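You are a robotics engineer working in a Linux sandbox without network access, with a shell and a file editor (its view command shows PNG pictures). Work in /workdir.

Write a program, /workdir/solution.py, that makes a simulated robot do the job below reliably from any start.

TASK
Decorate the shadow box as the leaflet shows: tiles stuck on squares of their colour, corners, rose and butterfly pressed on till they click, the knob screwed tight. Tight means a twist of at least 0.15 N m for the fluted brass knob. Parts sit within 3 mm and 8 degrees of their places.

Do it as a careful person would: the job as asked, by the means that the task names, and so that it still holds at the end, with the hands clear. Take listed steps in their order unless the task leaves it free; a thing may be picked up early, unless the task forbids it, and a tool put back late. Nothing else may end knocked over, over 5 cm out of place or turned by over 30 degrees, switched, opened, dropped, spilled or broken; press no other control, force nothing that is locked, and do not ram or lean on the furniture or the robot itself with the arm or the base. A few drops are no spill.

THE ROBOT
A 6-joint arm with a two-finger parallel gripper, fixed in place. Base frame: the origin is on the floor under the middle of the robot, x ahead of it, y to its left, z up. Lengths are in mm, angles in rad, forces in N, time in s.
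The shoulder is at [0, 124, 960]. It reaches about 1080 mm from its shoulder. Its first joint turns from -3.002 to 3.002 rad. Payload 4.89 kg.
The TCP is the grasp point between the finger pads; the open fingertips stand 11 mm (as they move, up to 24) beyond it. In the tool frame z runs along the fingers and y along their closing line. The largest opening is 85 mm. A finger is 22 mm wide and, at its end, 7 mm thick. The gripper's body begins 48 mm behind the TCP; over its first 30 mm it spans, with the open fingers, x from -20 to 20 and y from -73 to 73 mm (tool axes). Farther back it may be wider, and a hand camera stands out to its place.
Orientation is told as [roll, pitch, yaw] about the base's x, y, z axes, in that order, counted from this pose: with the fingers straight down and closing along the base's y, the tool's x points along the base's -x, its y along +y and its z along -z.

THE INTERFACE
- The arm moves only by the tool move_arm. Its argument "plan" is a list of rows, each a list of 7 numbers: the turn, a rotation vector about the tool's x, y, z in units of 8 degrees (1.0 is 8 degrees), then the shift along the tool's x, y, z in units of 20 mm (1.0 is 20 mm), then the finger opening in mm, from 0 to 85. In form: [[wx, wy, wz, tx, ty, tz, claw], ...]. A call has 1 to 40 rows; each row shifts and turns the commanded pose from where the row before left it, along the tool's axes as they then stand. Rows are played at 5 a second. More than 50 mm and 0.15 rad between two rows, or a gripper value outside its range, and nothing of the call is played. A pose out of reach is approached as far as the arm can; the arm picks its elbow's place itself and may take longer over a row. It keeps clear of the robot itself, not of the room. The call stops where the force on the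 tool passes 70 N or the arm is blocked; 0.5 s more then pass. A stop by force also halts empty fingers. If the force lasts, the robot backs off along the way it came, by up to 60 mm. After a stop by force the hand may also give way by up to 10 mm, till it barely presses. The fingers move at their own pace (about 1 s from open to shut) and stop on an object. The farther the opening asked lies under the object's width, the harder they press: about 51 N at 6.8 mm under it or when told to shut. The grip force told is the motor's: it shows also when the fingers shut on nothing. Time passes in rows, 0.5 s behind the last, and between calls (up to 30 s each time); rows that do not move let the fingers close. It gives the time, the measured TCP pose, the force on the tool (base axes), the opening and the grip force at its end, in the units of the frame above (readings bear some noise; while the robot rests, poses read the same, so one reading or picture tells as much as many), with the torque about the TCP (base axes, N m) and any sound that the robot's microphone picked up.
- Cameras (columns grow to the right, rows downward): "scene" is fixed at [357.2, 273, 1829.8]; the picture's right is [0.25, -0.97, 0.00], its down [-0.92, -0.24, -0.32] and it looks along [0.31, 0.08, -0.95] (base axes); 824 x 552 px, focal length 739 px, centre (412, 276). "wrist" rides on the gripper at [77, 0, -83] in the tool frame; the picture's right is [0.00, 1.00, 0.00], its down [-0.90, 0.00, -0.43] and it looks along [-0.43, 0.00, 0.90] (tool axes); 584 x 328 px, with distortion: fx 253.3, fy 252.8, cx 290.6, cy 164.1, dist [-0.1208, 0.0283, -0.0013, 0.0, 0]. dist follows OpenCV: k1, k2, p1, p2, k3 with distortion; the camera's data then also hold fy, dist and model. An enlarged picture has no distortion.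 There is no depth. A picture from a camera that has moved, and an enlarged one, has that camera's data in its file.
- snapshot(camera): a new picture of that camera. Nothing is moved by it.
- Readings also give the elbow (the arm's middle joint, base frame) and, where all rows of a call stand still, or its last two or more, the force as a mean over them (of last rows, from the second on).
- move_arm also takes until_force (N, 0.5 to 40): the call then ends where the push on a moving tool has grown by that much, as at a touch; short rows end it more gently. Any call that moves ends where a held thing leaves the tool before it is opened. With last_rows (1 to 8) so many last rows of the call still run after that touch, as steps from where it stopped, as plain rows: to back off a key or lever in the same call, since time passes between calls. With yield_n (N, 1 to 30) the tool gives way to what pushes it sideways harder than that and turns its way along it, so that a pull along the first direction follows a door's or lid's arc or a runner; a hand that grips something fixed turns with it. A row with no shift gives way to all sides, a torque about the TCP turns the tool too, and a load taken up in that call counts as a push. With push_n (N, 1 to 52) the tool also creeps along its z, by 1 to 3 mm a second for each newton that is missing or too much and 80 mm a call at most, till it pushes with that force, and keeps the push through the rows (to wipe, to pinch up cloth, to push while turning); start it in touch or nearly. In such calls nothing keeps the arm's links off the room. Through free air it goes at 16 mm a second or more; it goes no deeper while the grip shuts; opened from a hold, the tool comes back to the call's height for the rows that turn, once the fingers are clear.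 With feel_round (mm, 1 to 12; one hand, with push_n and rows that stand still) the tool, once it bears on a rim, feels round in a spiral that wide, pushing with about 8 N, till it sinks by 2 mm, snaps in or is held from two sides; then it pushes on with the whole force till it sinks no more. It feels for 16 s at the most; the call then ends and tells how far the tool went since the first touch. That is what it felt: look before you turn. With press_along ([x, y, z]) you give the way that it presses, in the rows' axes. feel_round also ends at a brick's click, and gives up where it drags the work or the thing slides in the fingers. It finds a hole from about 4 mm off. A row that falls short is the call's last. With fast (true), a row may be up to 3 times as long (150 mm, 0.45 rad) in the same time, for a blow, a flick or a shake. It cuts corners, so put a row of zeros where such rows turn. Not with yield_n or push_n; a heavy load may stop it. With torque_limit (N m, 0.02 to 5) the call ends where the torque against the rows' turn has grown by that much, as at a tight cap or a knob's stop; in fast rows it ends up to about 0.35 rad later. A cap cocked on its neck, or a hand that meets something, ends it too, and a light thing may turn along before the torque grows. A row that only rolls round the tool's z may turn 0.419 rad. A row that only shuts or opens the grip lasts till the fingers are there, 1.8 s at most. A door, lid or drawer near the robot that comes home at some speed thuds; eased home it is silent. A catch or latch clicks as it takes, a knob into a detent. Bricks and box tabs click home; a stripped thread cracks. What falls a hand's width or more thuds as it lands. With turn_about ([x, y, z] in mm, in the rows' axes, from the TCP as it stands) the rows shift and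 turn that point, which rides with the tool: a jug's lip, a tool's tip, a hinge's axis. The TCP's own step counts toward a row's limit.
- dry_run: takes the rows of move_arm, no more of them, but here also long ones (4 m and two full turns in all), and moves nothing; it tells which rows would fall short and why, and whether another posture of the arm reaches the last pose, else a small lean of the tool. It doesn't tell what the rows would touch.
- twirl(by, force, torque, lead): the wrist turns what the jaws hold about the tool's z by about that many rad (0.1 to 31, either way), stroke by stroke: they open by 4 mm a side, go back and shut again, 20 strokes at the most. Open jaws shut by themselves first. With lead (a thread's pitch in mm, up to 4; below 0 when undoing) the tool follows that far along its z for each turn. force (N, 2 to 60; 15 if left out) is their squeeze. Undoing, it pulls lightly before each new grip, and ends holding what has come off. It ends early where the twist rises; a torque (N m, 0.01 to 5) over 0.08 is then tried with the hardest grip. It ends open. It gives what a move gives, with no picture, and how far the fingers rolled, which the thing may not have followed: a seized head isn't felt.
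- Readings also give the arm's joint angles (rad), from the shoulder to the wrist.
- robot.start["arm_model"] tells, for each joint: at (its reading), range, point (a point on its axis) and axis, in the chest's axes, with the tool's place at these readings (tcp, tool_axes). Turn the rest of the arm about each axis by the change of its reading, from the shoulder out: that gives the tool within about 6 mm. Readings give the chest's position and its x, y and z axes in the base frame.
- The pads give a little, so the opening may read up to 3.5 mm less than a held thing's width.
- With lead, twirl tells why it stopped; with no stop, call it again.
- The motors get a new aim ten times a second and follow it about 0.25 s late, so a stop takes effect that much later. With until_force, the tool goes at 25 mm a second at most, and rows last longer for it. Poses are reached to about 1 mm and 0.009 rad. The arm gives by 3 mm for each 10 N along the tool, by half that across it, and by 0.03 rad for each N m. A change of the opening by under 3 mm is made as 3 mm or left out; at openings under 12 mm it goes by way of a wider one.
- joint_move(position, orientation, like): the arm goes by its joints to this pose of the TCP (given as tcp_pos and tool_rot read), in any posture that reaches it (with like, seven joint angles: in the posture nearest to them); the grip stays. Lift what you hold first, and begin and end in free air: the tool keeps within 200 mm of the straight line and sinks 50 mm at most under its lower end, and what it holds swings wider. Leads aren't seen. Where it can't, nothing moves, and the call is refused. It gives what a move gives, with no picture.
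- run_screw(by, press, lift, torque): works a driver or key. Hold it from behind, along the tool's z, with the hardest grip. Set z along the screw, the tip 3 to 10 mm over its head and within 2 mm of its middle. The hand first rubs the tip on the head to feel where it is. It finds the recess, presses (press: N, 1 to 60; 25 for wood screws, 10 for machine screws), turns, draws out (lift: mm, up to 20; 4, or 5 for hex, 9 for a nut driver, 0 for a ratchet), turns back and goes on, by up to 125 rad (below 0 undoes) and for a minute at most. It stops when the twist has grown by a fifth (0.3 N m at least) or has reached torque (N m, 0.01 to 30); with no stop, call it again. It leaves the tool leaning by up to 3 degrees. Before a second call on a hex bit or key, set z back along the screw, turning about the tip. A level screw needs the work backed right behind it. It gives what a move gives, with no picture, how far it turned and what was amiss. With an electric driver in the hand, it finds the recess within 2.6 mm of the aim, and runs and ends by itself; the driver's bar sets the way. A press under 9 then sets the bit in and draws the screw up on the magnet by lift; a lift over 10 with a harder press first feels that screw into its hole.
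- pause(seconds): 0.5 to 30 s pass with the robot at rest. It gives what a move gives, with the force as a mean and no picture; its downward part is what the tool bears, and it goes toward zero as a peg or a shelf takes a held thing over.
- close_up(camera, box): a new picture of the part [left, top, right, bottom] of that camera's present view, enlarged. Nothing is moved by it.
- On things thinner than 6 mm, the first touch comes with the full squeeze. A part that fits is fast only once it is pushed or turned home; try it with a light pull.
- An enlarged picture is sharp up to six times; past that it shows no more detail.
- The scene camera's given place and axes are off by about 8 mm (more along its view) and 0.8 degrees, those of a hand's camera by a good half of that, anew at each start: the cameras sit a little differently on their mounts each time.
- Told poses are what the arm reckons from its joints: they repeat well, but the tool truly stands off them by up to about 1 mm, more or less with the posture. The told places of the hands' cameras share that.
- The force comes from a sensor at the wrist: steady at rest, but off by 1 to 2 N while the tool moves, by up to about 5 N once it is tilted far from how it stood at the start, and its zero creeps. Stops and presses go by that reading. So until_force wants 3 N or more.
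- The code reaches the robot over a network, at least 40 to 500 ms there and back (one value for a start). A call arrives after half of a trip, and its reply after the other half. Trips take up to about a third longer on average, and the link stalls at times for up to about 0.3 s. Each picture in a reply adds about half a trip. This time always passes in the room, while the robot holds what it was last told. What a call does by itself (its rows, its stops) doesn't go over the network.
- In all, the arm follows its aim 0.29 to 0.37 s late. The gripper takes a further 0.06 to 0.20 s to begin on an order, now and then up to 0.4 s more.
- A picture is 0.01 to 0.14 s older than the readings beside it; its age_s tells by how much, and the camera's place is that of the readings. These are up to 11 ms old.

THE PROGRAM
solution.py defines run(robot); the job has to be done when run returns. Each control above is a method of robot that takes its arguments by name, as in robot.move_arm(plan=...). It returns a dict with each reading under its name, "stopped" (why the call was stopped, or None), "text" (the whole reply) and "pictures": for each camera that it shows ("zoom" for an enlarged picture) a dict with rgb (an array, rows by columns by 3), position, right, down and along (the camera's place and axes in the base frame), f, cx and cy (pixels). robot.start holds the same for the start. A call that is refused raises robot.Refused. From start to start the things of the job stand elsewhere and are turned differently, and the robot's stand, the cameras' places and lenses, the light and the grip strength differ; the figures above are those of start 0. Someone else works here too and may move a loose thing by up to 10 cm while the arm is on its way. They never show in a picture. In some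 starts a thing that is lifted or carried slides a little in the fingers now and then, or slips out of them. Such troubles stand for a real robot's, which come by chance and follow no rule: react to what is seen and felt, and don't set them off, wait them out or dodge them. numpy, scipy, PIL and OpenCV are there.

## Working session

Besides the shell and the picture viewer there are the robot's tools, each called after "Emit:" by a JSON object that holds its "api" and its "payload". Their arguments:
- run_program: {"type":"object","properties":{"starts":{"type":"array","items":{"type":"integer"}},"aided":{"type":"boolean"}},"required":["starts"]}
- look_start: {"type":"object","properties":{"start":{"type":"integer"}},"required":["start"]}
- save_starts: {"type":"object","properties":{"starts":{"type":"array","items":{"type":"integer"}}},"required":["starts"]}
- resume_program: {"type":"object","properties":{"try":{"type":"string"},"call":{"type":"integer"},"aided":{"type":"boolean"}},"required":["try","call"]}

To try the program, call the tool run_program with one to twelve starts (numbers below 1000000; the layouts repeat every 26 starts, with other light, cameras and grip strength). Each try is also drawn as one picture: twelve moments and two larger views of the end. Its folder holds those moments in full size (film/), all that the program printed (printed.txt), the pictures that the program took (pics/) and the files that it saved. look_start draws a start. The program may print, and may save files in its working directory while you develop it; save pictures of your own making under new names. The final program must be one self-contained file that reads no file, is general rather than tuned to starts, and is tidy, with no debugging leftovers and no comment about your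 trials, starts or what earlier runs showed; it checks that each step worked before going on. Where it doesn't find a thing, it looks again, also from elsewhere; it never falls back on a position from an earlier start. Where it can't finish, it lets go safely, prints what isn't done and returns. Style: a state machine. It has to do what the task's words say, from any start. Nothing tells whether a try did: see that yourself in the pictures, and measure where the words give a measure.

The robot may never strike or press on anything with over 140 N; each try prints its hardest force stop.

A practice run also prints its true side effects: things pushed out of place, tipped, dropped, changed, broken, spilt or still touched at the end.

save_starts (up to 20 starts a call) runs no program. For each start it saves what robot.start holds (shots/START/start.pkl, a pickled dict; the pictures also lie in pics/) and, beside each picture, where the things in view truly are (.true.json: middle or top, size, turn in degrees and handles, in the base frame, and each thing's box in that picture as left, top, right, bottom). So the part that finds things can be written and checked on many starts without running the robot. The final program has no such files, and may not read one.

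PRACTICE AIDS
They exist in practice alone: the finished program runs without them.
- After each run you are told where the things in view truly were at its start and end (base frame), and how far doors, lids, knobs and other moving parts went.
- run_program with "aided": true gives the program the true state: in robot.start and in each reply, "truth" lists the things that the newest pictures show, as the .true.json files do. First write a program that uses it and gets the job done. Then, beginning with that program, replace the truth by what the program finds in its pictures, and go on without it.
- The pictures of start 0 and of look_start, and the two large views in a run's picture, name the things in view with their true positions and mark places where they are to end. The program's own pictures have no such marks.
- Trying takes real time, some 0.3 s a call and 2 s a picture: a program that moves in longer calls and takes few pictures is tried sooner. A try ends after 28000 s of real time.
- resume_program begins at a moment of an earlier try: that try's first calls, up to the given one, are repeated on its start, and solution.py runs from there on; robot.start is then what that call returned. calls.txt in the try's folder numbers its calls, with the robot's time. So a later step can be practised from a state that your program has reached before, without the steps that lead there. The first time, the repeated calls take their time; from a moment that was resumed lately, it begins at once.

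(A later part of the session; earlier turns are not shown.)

```bash
cd /workdir; cat src/50* src/60* src/65*
```

```text
# ---------------------------------------------------------------- finding things

def ramp(value, zero, one):
    return np.clip((value - zero) / (one - zero), 0, 1)


def chroma(rgb, sigma=0.8):
    """How much redder and how much bluer than green each pixel is, as logarithms."""
    logs = np.log(blur(rgb, sigma) + 3)
    return logs[..., 0] - logs[..., 1], logs[..., 2] - logs[..., 1]


def tile_score(picture, tint, top_only):
    """A tile's colour without thin printed lines, or else without its darker sides, which mirror the ground."""
    if not top_only:
        return cv2.morphologyEx(tint, cv2.MORPH_OPEN, cv2.getStructuringElement(cv2.MORPH_ELLIPSE, (15, 15)))
    light = blur(picture.rgb.max(2), 0.8)
    typical = np.average(light, weights=tint ** 4 * light ** 2 + 1e-6)
    return tint * np.minimum(light / typical, 1.05) ** 2


def colour_score(picture, colour):
    """For each pixel, how much it looks like this material."""
    red, blue = chroma(picture.rgb)
    if colour.startswith("teal"):
        tint = ramp(-red, 0.12, 0.26) * ramp(blue - 0.3 * red, -0.05, 0.03)
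        return tile_score(picture, tint, colour.endswith("top"))
    if colour.startswith("pink"):
        tint = ramp(red, 0.06, 0.16) * ramp(blue + 0.45 * red, -0.04, 0.06) * ramp(red - blue, -0.05, 0.05)
        return tile_score(picture, tint, colour.endswith("top"))
    if colour == "purple":
        return ramp(blue - np.maximum(red, 0), 0.08, 0.26)
    if colour == "copper":
        return ramp(red + 0.5 * blue, 0.14, 0.26) * ramp(-blue, 0.05, 0.2)
    if colour == "brass":
        return ramp(-blue - 1.9 * red, 0.0, 0.2) * ramp(-blue, 0.28, 0.48) * ramp(red, -0.02, 0.06)
    if colour == "pewter":
        return ramp(abs(red + blue - 0.06), 0.12, 0.05) * ramp(abs(red - blue), 0.4, 0.15)
    if colour == "wood":
        return ramp(red, 0.06, 0.18) * ramp(-blue, 0.08, 0.22)
    if colour == "white":
        return ramp(picture.rgb[..., 2] / np.percentile(picture.rgb[..., 2], 99), 0.6, 0.85)
    return {"light": 1, "dark": -1}[colour] * np.log(blur(picture.rgb.mean(2), 0.8) + 10)


def match(plan, plane, cell, outlines, rim, yaws, count=1, apart=20.0):
    """Places where a plan view is high inside the outlines and low just round them, best first."""
    reach = int((max(np.linalg.norm(o, axis=1).max() for o in outlines) + rim) / cell) + 2
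    best = np.full(plan.shape, -np.inf, np.float32)
    best_yaw = np.zeros(plan.shape, np.float32)
    for yaw in yaws:
        inside = np.zeros((2 * reach + 1,) * 2, np.uint8)
        polygons = [(o @ rotation(UP * yaw)[:2, :2].T / cell + reach)[:, ::-1] for o in outlines]
        cv2.fillPoly(inside, [np.int32(np.round(o * 16)) for o in polygons], 1, shift=4)
        around = (inside == 0) & (ndimage.distance_transform_edt(inside == 0) <= rim / cell)
        kernel = np.float32(inside / inside.sum() - around / around.sum())
        value = cv2.filter2D(np.float32(plan), -1, kernel, borderType=cv2.BORDER_CONSTANT)
        best_yaw[value > best] = yaw
        best = np.maximum(best, value)
    found = []
    for _ in range(count):
        row, column = np.unravel_index(np.argmax(best), best.shape)
        place = np.r_[(np.array([row, column]) - plan.shape[0] // 2) * cell, 0]
        found.append((float(best[row, column]), plane @ frame(place, yaw=best_yaw[row, column])))
        cv2.circle(best, (int(column), int(row)), int(apart / cell), -1.0, -1)
    return found


def find_frame(picture, plane, half, yaws):
    """The box's white square frame, near a plane at the height of its top."""
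    plan = picture.plan_view(colour_score(picture, "white"), plane, half, 4.0)
    return match(plan, plane, 4.0, [rectangle(BOX_HALF), rectangle(BOX_OPENING)], 14, yaws)[0]


def find_boards(picture, plane, half, cell, yaws, sides=(-1, 1)):
    """The boards on the wooden top; plane lies about midway between them, its x away from the robot."""
    plan = picture.plan_view(-colour_score(picture, "wood"), plane, half, cell)
    outlines = [rectangle(*BOARD_HALF) + (0, side * BOARD_APART) for side in sides]
    return max(match(plan, plane, cell, outlines, 10, yaws, count=8, apart=60),
               key=lambda hit: hit[0] - ramp(np.linalg.norm(hit[1][:3, 3] - plane[:3, 3]), 130, 200))


def find_dots(picture, centre):
    """The dots in the box's printed squares: their numbers, pixels and colours."""
    cell, half = 0.5, 260
    plane = frame(centre)
    red = picture.plan_view(chroma(picture.rgb)[0], plane, half, cell)
    light = picture.plan_view(picture.rgb[..., :2].mean(2), plane, half, cell)
    blob = np.log((blur(light, 5 / cell) + 5) / (blur(light, 2 / cell) + 5))
    peaks = np.argwhere((blob == cv2.dilate(blob, np.ones((25, 25)))) & (blob > 0.1) & (abs(red) > 0.2))
    peaks = peaks[np.all((peaks > 20) & (peaks < len(light) - 20), axis=1)]
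    peaks = peaks[np.argsort(-(blob * abs(red))[tuple(peaks.T)])[:60]]
    spots, pattern = peaks @ [cell, 1j * cell], SQUARES @ [1, 1j]
    best = (0, [], [])
    for i, j in np.argwhere(abs(abs(spots[:, None] - spots) / 60 - 1) < 0.25):
        for first in (0, 2, 5, 7):
            similarity = (spots[j] - spots[i]) / (pattern[first + 2] - pattern[first])
            misses = abs((spots[i] + (pattern - pattern[first]) * similarity)[:, None] - spots)
            hits = np.flatnonzero(misses.min(1) < 3.5)
            best = max(best, (len(hits) - misses.min(1)[hits].mean() / 4, hits, misses.argmin(1)[hits]),
                       key=lambda option: option[0])
    if len(best[1]) < 8:
        return []
    dots = []
    offsets = grid(np.arange(-9, 9.1, 0.3), np.arange(-9, 9.1, 0.3), [0])
    radius = np.linalg.norm(offsets, axis=1)
    for number, peak in zip(best[1], peaks[best[2]]):
        point = centre + np.r_[peak * cell - half, 0]
        for _ in range(3):
            patch = sample(picture.rgb, picture.project(point + offsets)[None])[0, :, :2].mean(1)
            paper, ink = np.median(patch[(radius > 6.5) & (radius < 9)]), np.median(patch[radius < 2])
            weight = ramp((paper - patch) / max(paper - ink, 1), 0.2, 0.8) * (radius < 6.5) + 1e-9
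            point = point + weight @ offsets / weight.sum()
        if patch[(radius > 6.5) & (radius < 8)].min() > (paper + ink) / 2:
            dots.append((number, picture.project(point), "pink" if red[tuple(peak)] > 0 else "teal"))
    return dots


def calibrate(views, height):
    """The hand camera's true seat and the box's pose, from pictures of the dots."""
    squares = np.c_[SQUARES, np.zeros(len(SQUARES))]
    seen = [(picture, squares[[d[0] for d in dots]], np.array([d[1] for d in dots]))
            for picture, dots in views]
    picture, model, pixels = seen[0]
    spots, pattern = picture.at_height(pixels, height)[:, :2] @ [1, 1j], model[:, :2] @ [1, 1j]
    similarity, middle = np.linalg.lstsq(np.c_[pattern, np.ones(len(model))], spots, rcond=None)[0]

    def misses(x):
        box = frame(x[6:9], yaw=x[9])
        parts = [x[:3] / 6 * 0.3, x[3:6] / 0.01 * 0.3]
        for picture, model, pixels in seen:
            picture.pose = picture.told @ nudged(np.eye(4), x[:6])
            parts.append((picture.project(apply(box, model)) - pixels).ravel())
        return np.concatenate(parts)

    guess = np.r_[np.zeros(6), middle.real, middle.imag, height, np.angle(similarity)]
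    x = least_squares(misses, guess, x_scale="jac").x
    return nudged(np.eye(4), x[:6]), frame(x[6:9], yaw=x[9]), float(np.sqrt(np.mean(misses(x)[6:] ** 2)))


# ---------------------------------------------------------------- measuring poses

def silhouette(shape, project, size):
    """The mask of a shape whose points the given function takes to pixels."""
    mask = np.zeros(size, np.uint8)
    for solid in shape.solids:
        rings = np.int32(np.clip(project(solid), -9999, 9999) * 16)
        for ring in rings:
            cv2.fillPoly(mask, [ring], 1, shift=4)
        beside = np.roll(rings, 1, axis=1)
        for wall in np.stack([rings[:-1], rings[1:], beside[1:], beside[:-1]], 2).reshape(-1, 4, 2):
            cv2.fillConvexPoly(mask, wall, 1, shift=4)
    return mask


class View:
    """A picture made ready for fitting an outline; the second colour serves where the first shows no edge."""

    def __init__(self, picture, colours):
        self.picture = picture
        self.scores = [np.float32(colour_score(picture, colour)) for colour in colours]
        self.sharp = blur(picture.rgb, 0.7)

    def mask(self, shape, pose):
        return silhouette(shape, lambda points: self.picture.project(apply(pose, points)), self.sharp.shape[:2])

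    def outline(self, shape, pose):
        """Points of the shape that lie on its outline, with the outward direction in the picture."""
        mask = self.mask(shape, pose)
        contours = cv2.findContours(mask, cv2.RETR_LIST, cv2.CHAIN_APPROX_NONE)[0]
        rim = np.vstack(contours or [np.zeros((0, 1, 2), int)])[::3, 0]
        rim = rim[self.picture.clear(rim)]
        slope = np.gradient(blur(np.float32(mask), 2))
        normals = -unit(np.stack([s[rim[:, 1], rim[:, 0]] for s in slope[::-1]], 1))
        pixels = self.picture.project(apply(pose, shape.points))
        near = cKDTree(pixels).query(rim + normals, k=3)[1]
        outermost = np.einsum("nkd,nd->nk", pixels[near], normals).argmax(1)
        return shape.points[near[np.arange(len(rim)), outermost]], normals

    def edges(self, shape, pose, width):
        """Where the picture has the shape's edges: points, normals, pixels and weights."""
        picture = self.picture
        scale = picture.scale_at(apply(pose, shape.middle))
        points, normals = self.outline(shape, pose)
        outer = len(points)
        fine = width < 0.7
        for ring, tangents in shape.marks if fine else ():
            way = unit(picture.project(apply(pose, ring + tangents)) - picture.project(apply(pose, ring)))
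            points, normals = np.vstack([points, ring]), np.vstack([normals, way[:, ::-1] * [1, -1]])
        pixels = picture.project(apply(pose, points))
        if not outer:
            return points, normals, pixels, np.zeros(len(points))
        spread = max(width * scale, 1.2)
        steps = np.linspace(-3, 3, 37) * spread
        lines = pixels[:, None] + normals[:, None] * steps[:, None]
        steps = (steps[1:] + steps[:-1]) / 2
        window = np.exp(-0.5 * (steps / spread) ** 2)
        fall, weights = 0, np.zeros(len(points))
        for score in self.scores:
            profiles = sample(blur(score, max(0.3 * spread, 1.0)), lines)
            fall = fall + np.maximum(-np.diff(profiles, axis=1), 0) * (1 - weights[:, None])
            weights = ramp(fall @ window, 0.03, 0.3)
        if fine:
            contrast = np.linalg.norm(np.diff(sample(self.sharp, lines), axis=1), axis=2)
            fall[outer:], weights[outer:] = 1, ramp(contrast[outer:] @ window, 8, 40)
            fall = fall * contrast
        strength = fall ** 2 * window + 1e-12
        offsets = strength @ steps / strength.sum(1)
        return points, normals / scale, pixels + normals * offsets[:, None], weights * picture.clear(pixels)

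    def agreement(self, shape, pose):
        """The share of the shape's visible outline that the picture bears out."""
        points, normals, pixels, weights = self.edges(shape, pose, 0.65)
        expected = self.picture.project(apply(pose, points))
        misses = abs(np.sum((pixels - expected) * normals, axis=1))
        return float(weights @ ramp(misses, 1.1, 0.5) / max(self.picture.clear(expected).sum(), 15))


def fit(shape, views, pose, freedom, reach=3.0, expected=None):
    """The pose that lays the shape's outline on the pictures, and how well it then agrees.

    Each row of freedom is a step (shift and turn, in base axes) by which the pose may well be off;
    reach is how far from the first guess edges are looked for.
    """
    expected = pose if expected is None else expected
    amounts = np.linalg.lstsq(freedom.T, difference(pose, expected), rcond=None)[0]
    for width in np.r_[np.geomspace(max(reach, 0.8), 0.8, int(2 + 2 * reach)), 0.6, 0.45, 0.35, 0.3]:
        pose = nudged(expected, amounts @ freedom)
        normal, right = np.eye(len(amounts)), -amounts
        for view in views:
            points, normals, pixels, weights = view.edges(shape, pose, width)
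            seen = [np.sum((view.picture.project(apply(nudged(pose, step), points)) - pixels) * normals, 1)
                    for step in np.vstack([np.zeros(6), freedom * 1e-3])]
            slopes = (np.array(seen[1:]) - seen[0]) * 1e3
            weights = weights / (1 + (2 * seen[0] / width) ** 2) / (2 * width) ** 2
            normal = normal + (slopes * weights) @ slopes.T
            right = right - (slopes * weights) @ seen[0]
        amounts = amounts + np.linalg.solve(normal, right)
    pose = nudged(expected, amounts @ freedom)
    return pose, min(view.agreement(shape, pose) for view in views)


def sliding(pose, shift, turn):
    """The freedom to slide in a pose's own xy plane and to turn about its z."""
    x, y, z = pose[:3, :3].T
    return np.array([np.r_[x * shift, 0, 0, 0], np.r_[y * shift, 0, 0, 0], np.r_[0, 0, 0, z * turn]])


def search(picture, kind, ground, half, cell, count, colour=0):
    """Likely poses, with their scores, of parts that lie level about a point on the ground."""
    face, colours = kind.face
    ring = face.widest
    plane = frame(ground + ring[0, 2] * UP)
    plan = picture.plan_view(colour_score(picture, colours[colour]), plane, half, cell)
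    yaws = np.arange(0, 2 * np.pi / kind.symmetry, 4 / kind.shape.radius)
    found = match(plan, plane, cell, [ring[:, :2]], 5, yaws, count, apart=1.3 * kind.shape.radius)
    return [(score, shifted(pose, -ring[0, 2] * UP)) for score, pose in found]


def crossing(eyes, points):
    """The point nearest to all the lines from each eye through its point."""
    across = [np.eye(3) - np.outer(ray, ray) for ray in unit(np.array(points) - eyes)]
    return np.linalg.solve(sum(across), sum(a @ eye for a, eye in zip(across, eyes)))


def hollowness(views, pose):
    """How much duller it is at a pose's origin than just round it, as at a hole."""
    def vividness(picture, radius):
        red, _, blue = sample(picture.rgb, picture.project(apply(pose, raised(circle(radius), 0)))[None])[0].T
        return max(np.median(abs(red - blue)), 1)

    return np.mean([1 - vividness(view.picture, 1.6) / vividness(view.picture, 5.4) for view in views])


def keyhole_forward(views, pose):
    """The trim's outline is the same from both ends: this turns its x toward the keyhole."""
    return max((pose, pose @ frame(yaw=np.pi)),
               key=lambda way: hollowness(views, way @ frame((KEYHOLE, 0, TRIM_SHAPE.height))))


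def resting_pose(kind, views, guess, ground):
    """How a part lies, from two views of it: level on the ground if that fits, else propped up or fallen."""
    face = kind.face[0]
    spot = (0, 0, face.widest[0, 2])
    hits = []
    for view in views:
        found = search(view.picture, kind, guess[:3, 3], kind.shape.radius + 35, kind.shape.radius / 30, 3)
        hits.append(max(found, key=lambda hit: hit[0] - np.linalg.norm(hit[1][:3, 3] - guess[:3, 3]) / 80))
    middle = crossing([view.picture.pose[:3, 3] for view in views], [apply(pose, spot) for _, pose in hits])
    axes = max(hits, key=lambda hit: hit[0])[1][:3, :3]
    pose = frame(middle - spot, axes)
    pose, agreement = fit(face, views, pose, np.diag([8, 8, 6, 0, 0, 0.3])[[0, 1, 2, 5]])
    beneath = ground.height(apply(pose, np.vstack([kind.shape.widest * share for share in (0.2, 0.7, 1.15)])))
    borne = abs(beneath - pose[2, 3]) < 2.5
    options = [(agreement + (0.25 if borne.all() else 0.08 if borne.any() else -0.15), pose, agreement)]
    if options[0][0] > 1:
        return pose, agreement
    tilts = [tilt * axes @ heading(way) for tilt in (0.3, 0.6) for way in np.arange(4) * np.pi / 2]
    if kind in (KNOB, ROSE):
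        tilts += [tilt * heading(way) for tilt in (1.57, 2.2, 2.9) for way in np.arange(8) * np.pi / 4]
    looks = [(face, views)]
    if kind.tile:
        looks.append((kind.shape, [View(view.picture, kind.colours[:1]) for view in views]))
    for shape, views in looks:
        for tilt in tilts:
            pose = frame(middle, rotation(tilt) @ axes) @ frame(np.negative(spot if shape is face else shape.middle))
            pose, agreement = fit(shape, views, pose, np.diag([8, 8, 6, 0.3, 0.3, 0.3]))
            lowest = apply(pose, kind.shape.corners)[:, 2].min()
            sunk, afloat = ramp(beneath.min() - lowest, 2, 7), ramp(lowest - beneath.max(), 2, 7)
            hole = ramp(hollowness(views, pose), 0.2, 0.5) - 0.5 if tilt_of(pose) > 2.5 else 0
            options.append((agreement - 0.3 * sunk - 0.1 * afloat + 0.4 * hole, pose, agreement))
        if max(option[0] for option in options) > 0.85:
            break
    return max(options, key=lambda option: option[0])[1:]
```

```bash
cd /workdir; cat src/70* src/75* src/80*
```

```text
# ---------------------------------------------------------------- keeping clear

TABLE = np.array([[-190, -500], [400, -500], [400, 600], [-190, 600]])
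LEAFLET = np.linspace(np.linspace((142, -208, 0), (142, 208, 0), 20),
                      np.linspace((272, -208, 266), (272, 208, 266), 20), 50)
HEAP_HEIGHT = 70.0
USUAL_TABLE_HEIGHT = 730.0
NOTHING = np.zeros((0, 3))


def ball(radius):
    directions = grid(*[(-1, 0, 1)] * 3)
    return radius * unit(directions[directions.any(1)])


@lru_cache(maxsize=64)
def hand_points(opening):
    """Points round the gripper and its camera, and how much room each is to have beneath it."""
    tip, inner = tip_length(opening), opening / 2
    tips = grid(np.linspace(-11, 11, 7), [inner, inner + 4, inner + 8], [tip])
    finger = np.vstack([grid([-12, 0, 12], [inner, inner + 14], [tip - 15]),
                        grid([-16, 0, 16], [inner + 10, inner + 28], [tip - 36])])
    body = np.vstack([grid([-22, 22], [0, 30, 55 + opening / 4], [-45]),
                      grid([-22, 0, 22], [50, 72], [-78]), grid([-40, 40], [0, 30], [-80]),
                      ball(28) + (82, 0, -93), ball(28) + (-52, 0, -120)])
    points = np.vstack([tips, finger, body])
    room = np.repeat([0.5, 2.0, 5.0], [len(tips), len(finger), len(body)])
    return np.vstack([points, points * [1, -1, 1]]), np.r_[room, room]


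class Terrain:
    """A map, in 1 mm cells, of how high things stand on the table."""

    ORIGIN = np.array([-420, -720])

    def __init__(self, desk):
        self.to_desk = inverse(desk)
        self.cells = np.full((900, 1440), desk[2, 3], np.float32)

    def index(self, points):
        return np.int32(np.round(apply(self.to_desk, points)[..., :2] - self.ORIGIN))

    def add(self, points, grow=0):
        """Raises the ground under a convex body to the height of its top."""
        polygon = cv2.convexHull(self.index(points))[:, 0]
        low, high = np.maximum(polygon.min(0) - grow - 1, 0), np.maximum(polygon.max(0) + grow + 2, 0)
        window = self.cells[low[0]:high[0], low[1]:high[1]]
        if window.size:
            mask = np.zeros(window.shape, np.uint8)
            polygon = [np.int32(polygon - low)[:, ::-1]]
            cv2.fillPoly(mask, polygon, 1)
            cv2.polylines(mask, polygon, True, 1, max(2 * grow, 1))
            window[mask > 0] = np.maximum(window[mask > 0], points[:, 2].max())

    def add_shape(self, shape, pose, grow):
        for solid in shape.solids:
            self.add(apply(pose, solid.reshape(-1, 3)), grow)

    def height(self, points):
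        index = np.clip(self.index(points), 0, np.array(self.cells.shape) - 1)
        return self.cells[index[..., 0], index[..., 1]]

    def room(self, points):
        return points[..., 2] - self.height(points)

    def overlap(self, shape, pose):
        """How deep, on average, a body would stand in the ground."""
        return np.clip(-self.room(apply(pose, shape.points[::4])) - 2.5, 0, 10).mean()

    def level_round(self, points):
        """How far round each point the ground is level."""
        steps = cv2.morphologyEx(self.cells, cv2.MORPH_GRADIENT, np.ones((3, 3)))
        return ndimage.distance_transform_edt(steps < 0.1)[tuple(self.index(points).T)]


class Bench:
    """What is known of the table and the things on it."""

    def __init__(self, desk, box):
        self.desk = desk
        self.box = box
        self.places = []
        self.loose = []
        self.heaps = []

    def ground(self, grow=0):
        """What a part may lie on."""
        terrain = Terrain(self.desk)
        for side in (-1, 1):
            board = raised(rectangle(*BOARD_HALF) + (0, side * BOARD_APART), BOARD_HEIGHT)
            terrain.add(apply(self.desk, board), max(grow - 1, 0))
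        terrain.add(apply(self.box, raised(rectangle(BOX_HALF), -BOX_DEPTH)))
        terrain.add_shape(BOX_TOP, self.box, grow)
        return terrain

    def fixed(self, grow=1):
        """All that the hand must not touch."""
        terrain = self.ground(grow)
        for place in self.places:
            if place.done:
                terrain.add_shape(place.kind.shape, self.box @ place.seat, grow)
            elif place.entry:
                terrain.add(apply(self.box @ place.seat, raised(circle(POST_RADIUS), 0)), grow)
                if place.kind is KNOB:
                    terrain.add(apply(self.box @ place.seat, raised(circle(3), place.entry)), grow)
                else:
                    terrain.add_shape(PIN, self.box @ place.seat @ frame(place.pin), grow)
        for ledge in LEAFLET[1:]:
            terrain.add(apply(self.desk, np.vstack([ledge, ledge + (150, 0, 0)])), 10)
        for wall in (grid([TABLE[1, 0], 480], [-720, 720], [900]), grid([-420, 480], [TABLE[2, 1], 720], [900])):
            terrain.add(apply(self.desk, wall))
        for heap in self.heaps:
            terrain.add(heap)
        return terrain

    def crowded(self, grow, without=None):
        """The same with the loose parts."""
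        terrain = self.fixed(grow)
        for part in self.loose:
            if part is not without:
                terrain.add_shape(part.kind.shape, part.pose, grow + 2)
        return terrain

    def over_box(self, point):
        return abs(apply(inverse(self.box), point)[:2]).max() < BOX_HALF

    def on_table(self, point, margin=0.0):
        local = apply(inverse(self.desk), point)[..., :2]
        return np.all((local > TABLE[0] + margin) & (local < TABLE[2] - margin), axis=-1)


# ---------------------------------------------------------------- planning moves

GAP = 4.5
HOVER = 45.0
STRAIGHT = 0.2


@lru_cache(maxsize=None)
def grips(kind):
    """Poses of the tool in a part's frame, each with a lift off the ground and a cost; cheapest first."""
    found = []
    rises = (0, 2.5, 5, 7) if kind is KNOB else (0, 1.2, 2.4)
    for closing, lean, spot, rise in product(kind.closings, np.radians(np.arange(-180, 180, 5)), kind.spots, rises):
        if abs(lean) > 1.3 and kind not in (KNOB, ROSE):
            continue
        y = heading(np.radians(closing))
        z = rotation(y * lean) @ -UP
        x = np.cross(y, z)
        tip = np.array([spot, 0, kind.waist]) + (kind.waist - kind.floor) * z
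        if abs(lean) <= 1.3 and kind is not KNOB:
            tip += x * np.sign(x[2]) * min(6, 15 * abs(lean))
            tip[2] = kind.floor + 11 * abs(x[2])
        cost = 10 * abs(lean) + 2 * rise / rises[-1] + 0.05 * abs(spot)
        if kind is TRIM:
            cost += 16 * abs(y[0])
        if kind is BUTTERFLY:
            cost += 4 * y[1] ** 2
            tip[2] += 1.5 * ramp(abs(y[1]), 0.3, 0.5)
        tool = frame(tip - tip_length(kind.width) * z, np.column_stack([x, y, z]))
        found.append((cost, tool, rise))
    return sorted(found, key=lambda grip: grip[0])


def lean_of(held):
    """The angle between the fingers and the axis of a part, from its pose in the tool's frame."""
    return angle_between(held[:3, 2], -UP)


def opening_for(kind, held):
    """How wide the fingers open to go round a part; the trim may be taken askew."""
    skew = np.arcsin(abs(held[1, 0])) if kind is TRIM else 0
    return round((kind.width + 2 * GAP + 14 * np.sin(skew)) / np.cos(skew), 1)


class Planner:
    """Chooses poses and ways that the arm reaches and that touch nothing."""

    def __init__(self, arm, bench):
        self.arm = arm
        self.kinematics = arm.kinematics
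        self.bench = bench
        self.link = ball(52)

    def room(self, tool, terrain, hand):
        """The least room to spare under the hand and the wrist."""
        points, wanted = hand
        links = self.kinematics.links(tool)[:, None] + self.link
        return min((terrain.room(apply(tool, points)) - wanted).min(), terrain.room(links).min())

    def free(self, tool, terrain, hand, margin=6.0):
        return self.kinematics.reaches(tool, margin) and self.room(tool, terrain, hand) >= 0

    def above(self, tool, lift):
        """The pose lifted, and drawn in where the arm would not reach it otherwise."""
        tool = shifted(tool, lift * UP)
        for _ in range(60):
            if self.kinematics.slack(tool) < 2:
                tool = shifted(tool, -2 * self.kinematics.outward(tool[:3, 3]))
        return tool

    def route(self, end, load=NOTHING):
        """Waypoints to a pose: up, across at the lowest safe height, and down."""
        kinematics, start = self.kinematics, self.arm.aim
        terrain = self.bench.crowded(10)
        np.maximum(terrain.cells, self.bench.desk[2, 3] + BOARD_HEIGHT + KNOB_SHAPE.height, out=terrain.cells)
        hand = np.vstack([hand_points(self.arm.width)[0], hand_points(self.arm.claw)[0], load]), 10.0
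        tips = np.array([apply(pose, (0, 0, TIP)) for pose in (start, end)])
        halfway = apply(inverse(self.bench.desk), tips.mean(0))
        front = apply(self.bench.desk, (-70, np.clip(halfway[1], -330, 330), 0))
        for height, detour in sorted(product((55, 70, 90, 115, 150, 200, 260, 330), (0, 1)),
                                     key=lambda option: option[0] + 70 * option[1]):
            heights = np.maximum(tips[:, 2], self.bench.desk[2, 3] + height)
            way = [self.above(pose, lift) for pose, lift in zip((start, end), heights - tips[:, 2])]
            if detour:
                turning = np.r_[front[:2], heights.mean() + TIP]
                way[1:1] = [kinematics.pose(turning, pose[:3, 2], kinematics.roll(pose)) for pose in way]
            legs = (pose for a, b in zip(way, way[1:]) for pose in kinematics.between(a, b, 15))
            if all(kinematics.slack(pose) > 0 and self.room(pose, terrain, hand) >= 0 for pose in legs):
                return way + [end]
        raise Setback("there is no clear way")

    def vantages(self, point, distance, sides=(0.0,), roll=0.0):
        """Tool poses that show a point to the hand camera, at these places across its picture."""
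        kinematics, terrain = self.kinematics, self.bench.crowded(10)
        sight = self.bench.fixed()
        hand = hand_points(self.arm.claw)[0], 22.0
        options = []
        for lean, turn, far in product(np.arange(-0.3, 1.0, 0.1), np.linspace(-2.8, 2.8, 15), (1, 1.3, 1.7)):
            tool = kinematics.pose(point + 150 * UP, unit(np.tan(lean) * kinematics.outward(point) - UP), turn)
            tools = [shifted(tool, point - apply(tool @ MOUNT, far * distance * unit((side / far, -0.18, 1))))
                     for side in sides]
            eyes = np.array([apply(pose, MOUNT[:3, 3]) for pose in tools])
            rays = point + (eyes - point) * np.linspace(0.1, 1, 30)[:, None, None]
            cost = (3 * max(angle_between(eyes.mean(0) - point, UP), 0.3) + abs(lean) + 0.4 * abs(turn - roll)
                    + 2 * (sight.room(rays).min(0) < 8).sum() + 6 * far)
            options.append((cost, tools))
        for _, tools in sorted(options, key=lambda option: option[0]):
            if all(self.free(tool, terrain, hand) for tool in tools):
                return tools
        raise Setback("there is nowhere to look from")

    def seatings(self, place, held, terrain):
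        """The ways round, as poses in the box's frame, in which a part held like this can be put on; best first."""
        kind, found = place.kind, []
        hand = hand_points(kind.width + 2 * GAP)
        for yaw in np.arange(kind.symmetry) * 2 * np.pi / kind.symmetry:
            seat = place.seat @ frame(yaw=yaw)
            tool = self.bench.box @ seat @ inverse(held)
            roll = self.kinematics.roll(tool)
            if abs(roll) < self.kinematics.max_roll - 0.08 and self.free(shifted(tool, 2 * UP), terrain, hand, 10):
                found.append((0.3 * abs(roll), seat))
        return sorted(found, key=lambda option: option[0])

    def grasp(self, part, places):
        """The tool pose in which a part is best taken, if the fingers can get at it."""
        terrains = self.bench.fixed(), self.bench.crowded(3, without=part)
        return self.best_grip(part.kind, part.pose, places, terrains)[1]

    def best_grip(self, kind, pose, places, terrains, best_cost=np.inf):
        """The cost and the tool pose of the best grip; best is one that also serves to put the part on."""
        fixed, crowded = terrains
        shut = hand_points(kind.width)
        best = None
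        for cost, grip, rise in grips(kind):
            if cost >= best_cost:
                break
            tool = shifted(pose @ grip, rise * UP)
            if tool[2, 2] > -0.4 or not self.free(tool, fixed, shut):
                continue
            held = inverse(tool) @ pose
            hand = hand_points(opening_for(kind, held))
            way_in = [tool @ frame((0, 0, -back)) for back in (0, 8, 20, HOVER)]
            cost += 0.3 * abs(self.kinematics.roll(tool)) + 0.5 * angle_between(tool[:3, 2], -UP)
            if cost >= best_cost or not all(self.free(step, fixed, hand) for step in way_in):
                continue
            cost += 2 * max((crowded.room(apply(step, hand[0])) < 0).sum() for step in way_in)
            direct = places if lean_of(held) < STRAIGHT else []
            cost += min((seat[0] for place in direct for seat in self.seatings(place, held, fixed)), default=4)
            camera_beneath = held[0, 2] < 0 and lean_of(held) > 1
            cost += 8 * camera_beneath
            if cost < best_cost:
                best_cost, best = cost, tool
        return best_cost, best

    def fingertips_on(self, point, step, terrain):
        """The most upright tool pose in which the shut fingertips can touch a point and take it a step along."""
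        kinematics, hand = self.kinematics, hand_points(0)
        for lean, side, roll in product(np.arange(0, 1.1, 0.15), (0, 0.7, -0.7), (0, 0.8, -0.8, 1.6, -1.6, 2.4, -2.4)):
            outward = rotation(UP * (side - step[5] / 2)) @ kinematics.outward(point)
            tool = kinematics.pose(point, unit(np.tan(lean) * outward - UP), roll)
            tips = apply(tool, grid([-11, 11], [-7, 7], [tip_length(0)]))
            tool = shifted(tool, point - tips[tips[:, 2] < tips[:, 2].min() + 0.5].mean(0))
            if all(self.free(shifted(slid(tool, point, step * share), up * UP), terrain, hand)
                   for share, up in ((0, 1), (1, 1), (0.5, 1), (0, 20))):
                return tool
        return None

    def ways_out(self, part, obstacles):
        """The steps that would take a part onto open ground where the fingers get at it."""
        kind, crowded = part.kind, self.bench.crowded(2, without=part)
        some_grips = [(shifted(grip, rise * UP), hand_points(opening_for(kind, inverse(grip))))
                      for _, grip, rise in grips(kind)[::1 + len(grips(kind)) // 120]]
        shifts, turns = np.arange(-75, 76, 15), np.arange(-1.5, 1.6, 0.3) if kind is TRIM else [0]
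        steps = grid(shifts, shifts, [0], [0], [0], turns)
        poses = [nudged(part.pose, step) for step in steps]
        return steps[[obstacles.overlap(kind.shape, pose) < 0.05 and self.bench.on_table(pose[:3, 3], 25)
< truncated 76 characters >, hand in some_grips) for pose in poses]]

    def drag(self, part):
        """How to slide a part toward where the fingers get at it: the tool's pose, the spot touched, its step."""
        kind, obstacles = part.kind, self.bench.crowded(0, without=part)
        toward_robot = np.r_[-150 * self.kinematics.outward(part.pose[:3, 3]), 0, 0, 0]
        goals = np.vstack([self.ways_out(part, obstacles), toward_robot])
        options = []
        for length, spot, way in product((25, 45), (0, -48, 48) if kind is TRIM else (0,), np.radians(ANY_WAY)):
            point, shift = apply(part.pose, (spot, 0, kind.shape.height)), length * heading(way)
            trailing = np.cross(spot * part.pose[:3, 0], shift)[2] / (spot ** 2 + kind.shape.radius ** 2 / 2)
            step = np.r_[shift, trailing * UP]
            sweep = [slid(part.pose, point, step * share) for share in (0.25, 0.5, 0.75, 1)]
            left = np.linalg.norm((goals - difference(sweep[-1], part.pose)) * (1, 1, 1, 0, 0, 60), axis=1)
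            overlap = np.mean([obstacles.overlap(kind.shape, pose) for pose in sweep])
            if overlap < 1 and self.bench.on_table(sweep[-1][:3, 3], 25):
                options.append((np.sort(left)[:12].mean() + 150 * overlap, point, step))
        for _, point, step in sorted(options, key=lambda option: option[0]):
            tool = self.fingertips_on(point, step, obstacles)
            if tool is not None:
                return tool, point, step
        raise Setback(f"the fingers cannot get at the {kind.name}")

    def clear_spots(self, kind, near, terrain):
        """Spots of level ground in easy reach on which a part may be laid, best first."""
        bench, kinematics = self.bench, self.kinematics
        local = grid(np.arange(-120, 81, 12), np.arange(-440, 441, 12), [0])
        spots = apply(bench.desk, local)
        spots[:, 2] = terrain.height(spots)
        level = terrain.level_round(spots)
        costs = (np.linalg.norm(spots - near, axis=1) + abs(local[:, 0] + 30)
                 + 25 * np.maximum(max(kind.shape.radius + 10, 45) - level, 0))
        return [spots[k] for k in np.argsort(costs)
                if level[k] > kind.width / 2 + 3 and not bench.over_box(spots[k])
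                and spots[k, 2] < bench.desk[2, 3] + BOARD_HEIGHT + 1
                and kinematics.slack(kinematics.pose(spots[k] + 40 * UP, -UP, 0)) > 25]

    def resting_place(self, kind, held):
        """A tool pose that lays the held part down upright, else so that it tips upright, else anyhow."""
        kinematics, terrain = self.kinematics, self.bench.crowded(4)
        hand = hand_points(kind.width + 2 * GAP)
        spots = self.clear_spots(kind, (self.arm.pose @ held)[:3, 3], terrain)[:120:3]
        hinge = unit(np.cross(inverse(held)[:3, 2], -UP))
        tilts = (0, 0.15, 1.57) if kind is KNOB else (0, 0.5, 0.9, 1.05, 1.15, 1.25, 1.57)
        for tilt, spot in product(tilts + (lean_of(held),), spots):
            options = []
            for yaw in np.radians(ANY_WAY):
                pose = frame(axes=rotation(UP * yaw) @ rotation(hinge * tilt))
                under = np.r_[apply(pose, kind.shape.middle)[:2], apply(pose, kind.shape.corners)[:, 2].min()]
                pose = shifted(pose, spot - under)
                tool = pose @ inverse(held)
                if (tool[2, 2] < -0.25 and np.ptp(terrain.height(apply(pose, kind.shape.points))) < 0.1
                        and all(self.free(shifted(tool, up * UP), terrain, hand) for up in (3, HOVER))):
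                    options.append((abs(kinematics.roll(tool)) + 5 * pose[:3, 2] @ kinematics.outward(spot), tool))
            if options:
                return min(options, key=lambda option: option[0])[1]
        raise Setback(f"there is no room to lay the {kind.name} down")


# ---------------------------------------------------------------- looking

AGREES = 0.62


class Eyes:
    """Takes the hand camera to things and measures them."""

    # Roll, lean outward and sideways, and place across the picture of each view of the dots.
    DOT_VIEWS = ((0, 0, 0, 0.35), (0, 0.4, 0, -0.3), (-1.5, 0, 0.3, 0), (0, -0.3, 0, 0), (1.5, 0, -0.3, 0),
                 (2.7, 0.2, 0, 0))

    def __init__(self, robot, arm, bench, planner):
        self.robot = robot
        self.arm = arm
        self.bench = bench
        self.planner = planner
        self.camera = HandCamera(robot, arm)

    def look_from(self, tool, point, radius):
        self.arm.move(*self.planner.route(tool))
        picture = self.camera.look(point, radius)
        if self.bench.places:
            picture.hide(apply(self.bench.desk, (LEAFLET[:, :, None] + ball(6)).reshape(-1, 3)))
        return picture

    def find_box(self):
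        """Finds the box and the boards roughly, with the fixed camera."""
        scene = Picture(self.robot.snapshot(camera="scene")["pictures"]["scene"])
        base = self.arm.kinematics.base
        plane = frame((base[0] + 450, base[1], USUAL_TABLE_HEIGHT + BOX_HEIGHT))
        score, box = find_frame(scene, plane, 900, np.radians(np.arange(0, 90, 5)))
        if score < 0.4:
            raise Setback("the box is not in sight")
        away = box[:3, 3] - base
        plane = frame(box[:3, 3] - (BOX_HEIGHT - BOARD_HEIGHT) * UP, yaw=np.arctan2(away[1], away[0]))
        boards = find_boards(scene, plane, 560, 4.0, np.radians(np.arange(-80, 80, 2)))[1]
        self.bench.box, self.bench.desk = box, shifted(boards, -BOARD_HEIGHT * UP)

    def study_box(self):
        """Measures the box and the hand camera's seat, and reads the colours of the squares."""
        kinematics, camera, centre = self.arm.kinematics, self.camera, self.bench.box[:3, 3]
        camera.correction, camera.white = np.eye(4), np.ones(3)
        terrain, hand = self.bench.fixed(), (hand_points(self.arm.claw)[0], 30.0)
        outward, views = kinematics.outward(centre), []
        for roll, lean, sideways, side in self.DOT_VIEWS:
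            for more in np.arange(0, 0.6, 0.05):
                along = unit(np.tan(lean + more) * outward + np.tan(sideways) * np.cross(UP, outward) - UP)
                tool = kinematics.pose(centre + 200 * UP, along, roll)
                tool = shifted(tool, centre - apply(tool @ MOUNT, 295 * unit((side, -0.2, 1))))
                if self.planner.free(tool, terrain, hand):
                    picture = self.look_from(tool, centre, 145)
                    views.append((picture, find_dots(picture, centre)))
                    break
        views = [view for view in views if view[1]]
        colours = {number: colour for _, dots in views for number, _, colour in dots}
        if len(views) < 4 or len(colours) < len(SQUARES):
            raise Setback("the box's squares do not show")
        correction, box, error = calibrate(views, centre[2])
        if error > 0.8:
            raise Setback("the views of the box disagree")
        blank = apply(box, grid([-118, -90, 90, 118], [-90, 90], [0]))
        tints = np.vstack([sample(blur(p.rgb, 2), p.project(blank)[None])[0] for p, _ in views])
        camera.correction, camera.white = correction, np.median(tints / (tints[:, 1:2] + 1e-3), axis=0)
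        self.bench.box = box
        self.bench.desk[2, 3] = box[2, 3] - BOX_HEIGHT
        return [colours[number] for number in range(len(SQUARES))]

    def square_on(self, point):
        """The roll at which the picture's long side lies along the table."""
        return -float(np.arcsin(self.arm.kinematics.outward(point) @ -self.bench.desk[:3, 1]))

    def study_boards(self):
        """Measures where the two boards lie, and with them the table."""
        desk, middles = self.bench.desk, []
        for side in (1, -1):
            plane = desk @ frame((0, side * BOARD_APART, BOARD_HEIGHT))
            tool, = self.planner.vantages(plane[:3, 3], 460, roll=self.square_on(plane[:3, 3]))
            picture = self.look_from(tool, plane[:3, 3], 200)
            board = find_boards(picture, plane, 240, 1.5, np.radians(np.arange(-8, 8.1, 0.5)), sides=(0,))[1]
            middles.append(board[:3, 3])
        across = middles[0] - middles[1]
        if abs(np.linalg.norm(across) - 2 * BOARD_APART) > 15:
            raise Setback("the boards do not show")
        self.bench.desk = frame(np.mean(middles, 0) - BOARD_HEIGHT * UP, yaw=np.arctan2(-across[0], across[1]))

    def survey(self, point, turn=0.0, lost=()):
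        """Renews what is known of the loose things round a point; lost kinds are looked for on the box, too."""
        bench = self.bench
        point = np.r_[point[:2], bench.desk[2, 3] + BOARD_HEIGHT / 2]
        tool, = self.planner.vantages(point + BOX_HEIGHT * UP, 380, roll=self.square_on(point) + turn)
        picture = self.look_from(tool, point, 150)
        for place in bench.places:
            if place.done:
                picture.hide(apply(bench.box @ place.seat, (place.kind.shape.corners[:, None] + ball(3)).reshape(-1, 3)))

        def in_view(pose, kind):
            return picture.clear(picture.project(apply(pose, kind.shape.widest))).mean() > 0.85

        found = []
        for kind in lost:
            for score, pose in search(picture, kind, bench.box[:3, 3], 190, 1.5, 2, colour=-1):
                if score > 0.45 and bench.over_box(pose[:3, 3]) and in_view(pose, kind):
                    found.append(Part(kind, pose, min(score, 1) + 0.3))
        picture.hide(apply(bench.box, prism(rectangle(BOX_HALF + 2), -BOX_HEIGHT, 0).reshape(-1, 3)))
        self.note_heaps(picture, point)
        for kind in KINDS:
            for score, pose in search(picture, kind, point, 330, 1.5, 7):
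                if score > 0.42 and bench.on_table(pose[:3, 3], 8) and in_view(pose, kind):
                    found.append(Part(kind, pose, score))
        found += [part for part in bench.loose if not in_view(part.pose, part.kind)
                  and not bench.over_box(part.pose[:3, 3])]
        bench.loose = []
        for part in sorted(found, key=lambda part: -part.score):
            if all(np.linalg.norm((apply(other.pose, other.kind.shape.points * 0.6) - part.pose[:3, 3])[:, :2],
                                  axis=1).min() > 12 for other in bench.loose):
                bench.loose.append(part)

    def note_heaps(self, picture, point):
        """A yellow patch far wider than the brass parts is the cloth: no part, and not to be touched."""
        cell, half = 3.0, 330
        plane = frame(point + 15 * UP)
        yellow = np.uint8(picture.plan_view(colour_score(picture, "brass"), plane, half, cell) > 0.4)
        labels = ndimage.label(yellow)[0]
        for label in np.unique(labels[ndimage.distance_transform_edt(yellow) * cell > 24]):
            body = ndimage.binary_opening(labels == label, np.ones((14, 14)))
            body = ndimage.binary_dilation(body, iterations=8, mask=labels == label)
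            if body.any():
                outline = cv2.convexHull(np.int32(np.argwhere(body)))[:, 0] * cell - half
                picture.hide(apply(plane, raised(outline, 0)))
                self.bench.heaps.append(apply(plane, raised(outline, HEAP_HEIGHT - 20)))

    def locate(self, part, turn=0.0):
        """Measures how a loose part lies, from two sides."""
        kind = part.kind
        point = apply(part.pose, kind.shape.middle)
        tools = self.planner.vantages(point, 205 + kind.shape.radius, (-0.5, 0.5), turn)
        tools.sort(key=lambda tool: np.linalg.norm(tool[:3, 3] - self.arm.aim[:3, 3]))
        views = [View(self.look_from(tool, point, kind.shape.radius + 20), kind.face[1]) for tool in tools]
        pose, agreement = resting_pose(kind, views, part.pose, self.bench.ground())
        if agreement < AGREES:
            raise Setback(f"no {kind.name} lies where one seemed to")
        part.pose = keyhole_forward(views, pose) if kind is TRIM else pose

    def view_of(self, shape, colours, pose, margin=12.0):
        return View(self.camera.look(apply(pose, shape.middle), shape.radius + margin), colours)

    def glance(self, shape, colours, pose, turns=True):
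        """Looks from where the hand is at a thing that may have slid a little: its pose and the agreement."""
        return fit(shape, [self.view_of(shape, colours, pose)], pose, sliding(pose, 2, 0.1 if turns else 1e-4), 2.0)

    def in_hand(self, kind, held):
        """How a part sits between the fingers, and how well the picture bears that out."""
        view = self.view_of(kind.shape, kind.colours, self.arm.pose @ held)
        tool = view.picture.tool
        pose = tool @ held
        axes = np.column_stack([np.cross(tool[:3, 1], pose[:3, 2]), tool[:3, 1], pose[:3, 2]])
        level = sliding(frame(axes=axes), 2, 0.1 if kind.symmetry == 1 else 1e-4) * [[1], [0.05], [1]]
        seen, agreement = fit(kind.shape, [view], pose, level, 2.0)
        sunk, better = fit(kind.shape, [view], pose, np.vstack([level, np.r_[4 * UP, 0, 0, 0]]), 2.5)
        if better > agreement + 0.06:
            seen, agreement = sunk, better
        return inverse(tool) @ seen, agreement

    def on_seat(self, kind, seat):
        """The pose of a part that was put on a seat, and the agreement."""
        picture = self.camera.look(apply(seat, kind.shape.middle), kind.shape.radius + 12)
        freedom = sliding(seat, 2, 0.1 if kind.symmetry <= 4 else 1e-4)
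        return max((fit(shape, [View(picture, colours)], seat, freedom, 2.0)
                    for shape, colours in {kind.face, (kind.shape, kind.colours)}), key=lambda found: found[1])

    def box_near(self, place):
        """The box's pose as it shows from here round a place, unless it has been moved."""
        box = self.bench.box
        view = View(self.camera.look(apply(box, place.seat[:3, 3]), 400), ("light",))
        box, agreement = fit(BOX_TOP, [view], box, sliding(box, 3, 0.02), 3.0)
        return box if agreement > 0.5 else None

    def box_by_mark(self, box, place):
        """The box's pose, made exact at a place by the pin or the printed dot there."""
        if place.kind is KNOB:
            return box
        mark = box @ place.seat @ frame(place.pin)
        seen, agreement = self.glance(DOT if place.kind.tile else PIN, ("dark",), mark, turns=False)
        return shifted(box, seen[:3, 3] - mark[:3, 3]) if agreement > 0.8 else box

    def find_box_again(self, load):
        """Finds the box after it has been moved."""
        box = self.bench.box
        tool, = self.planner.vantages(box[:3, 3], 440, roll=self.square_on(box[:3, 3]))
        self.arm.move(*self.planner.route(tool, load))
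        picture = self.camera.look(box[:3, 3], 400)
        rough = find_frame(picture, box, 300, np.radians(np.arange(-44, 45, 2)))[1]
        box, agreement = fit(BOX_TOP, [View(picture, ("light",))], rough, sliding(rough, 5, 0.03), 5.0)
        if agreement < 0.35:
            raise Setback("the box does not show")
        self.bench.box = box
```

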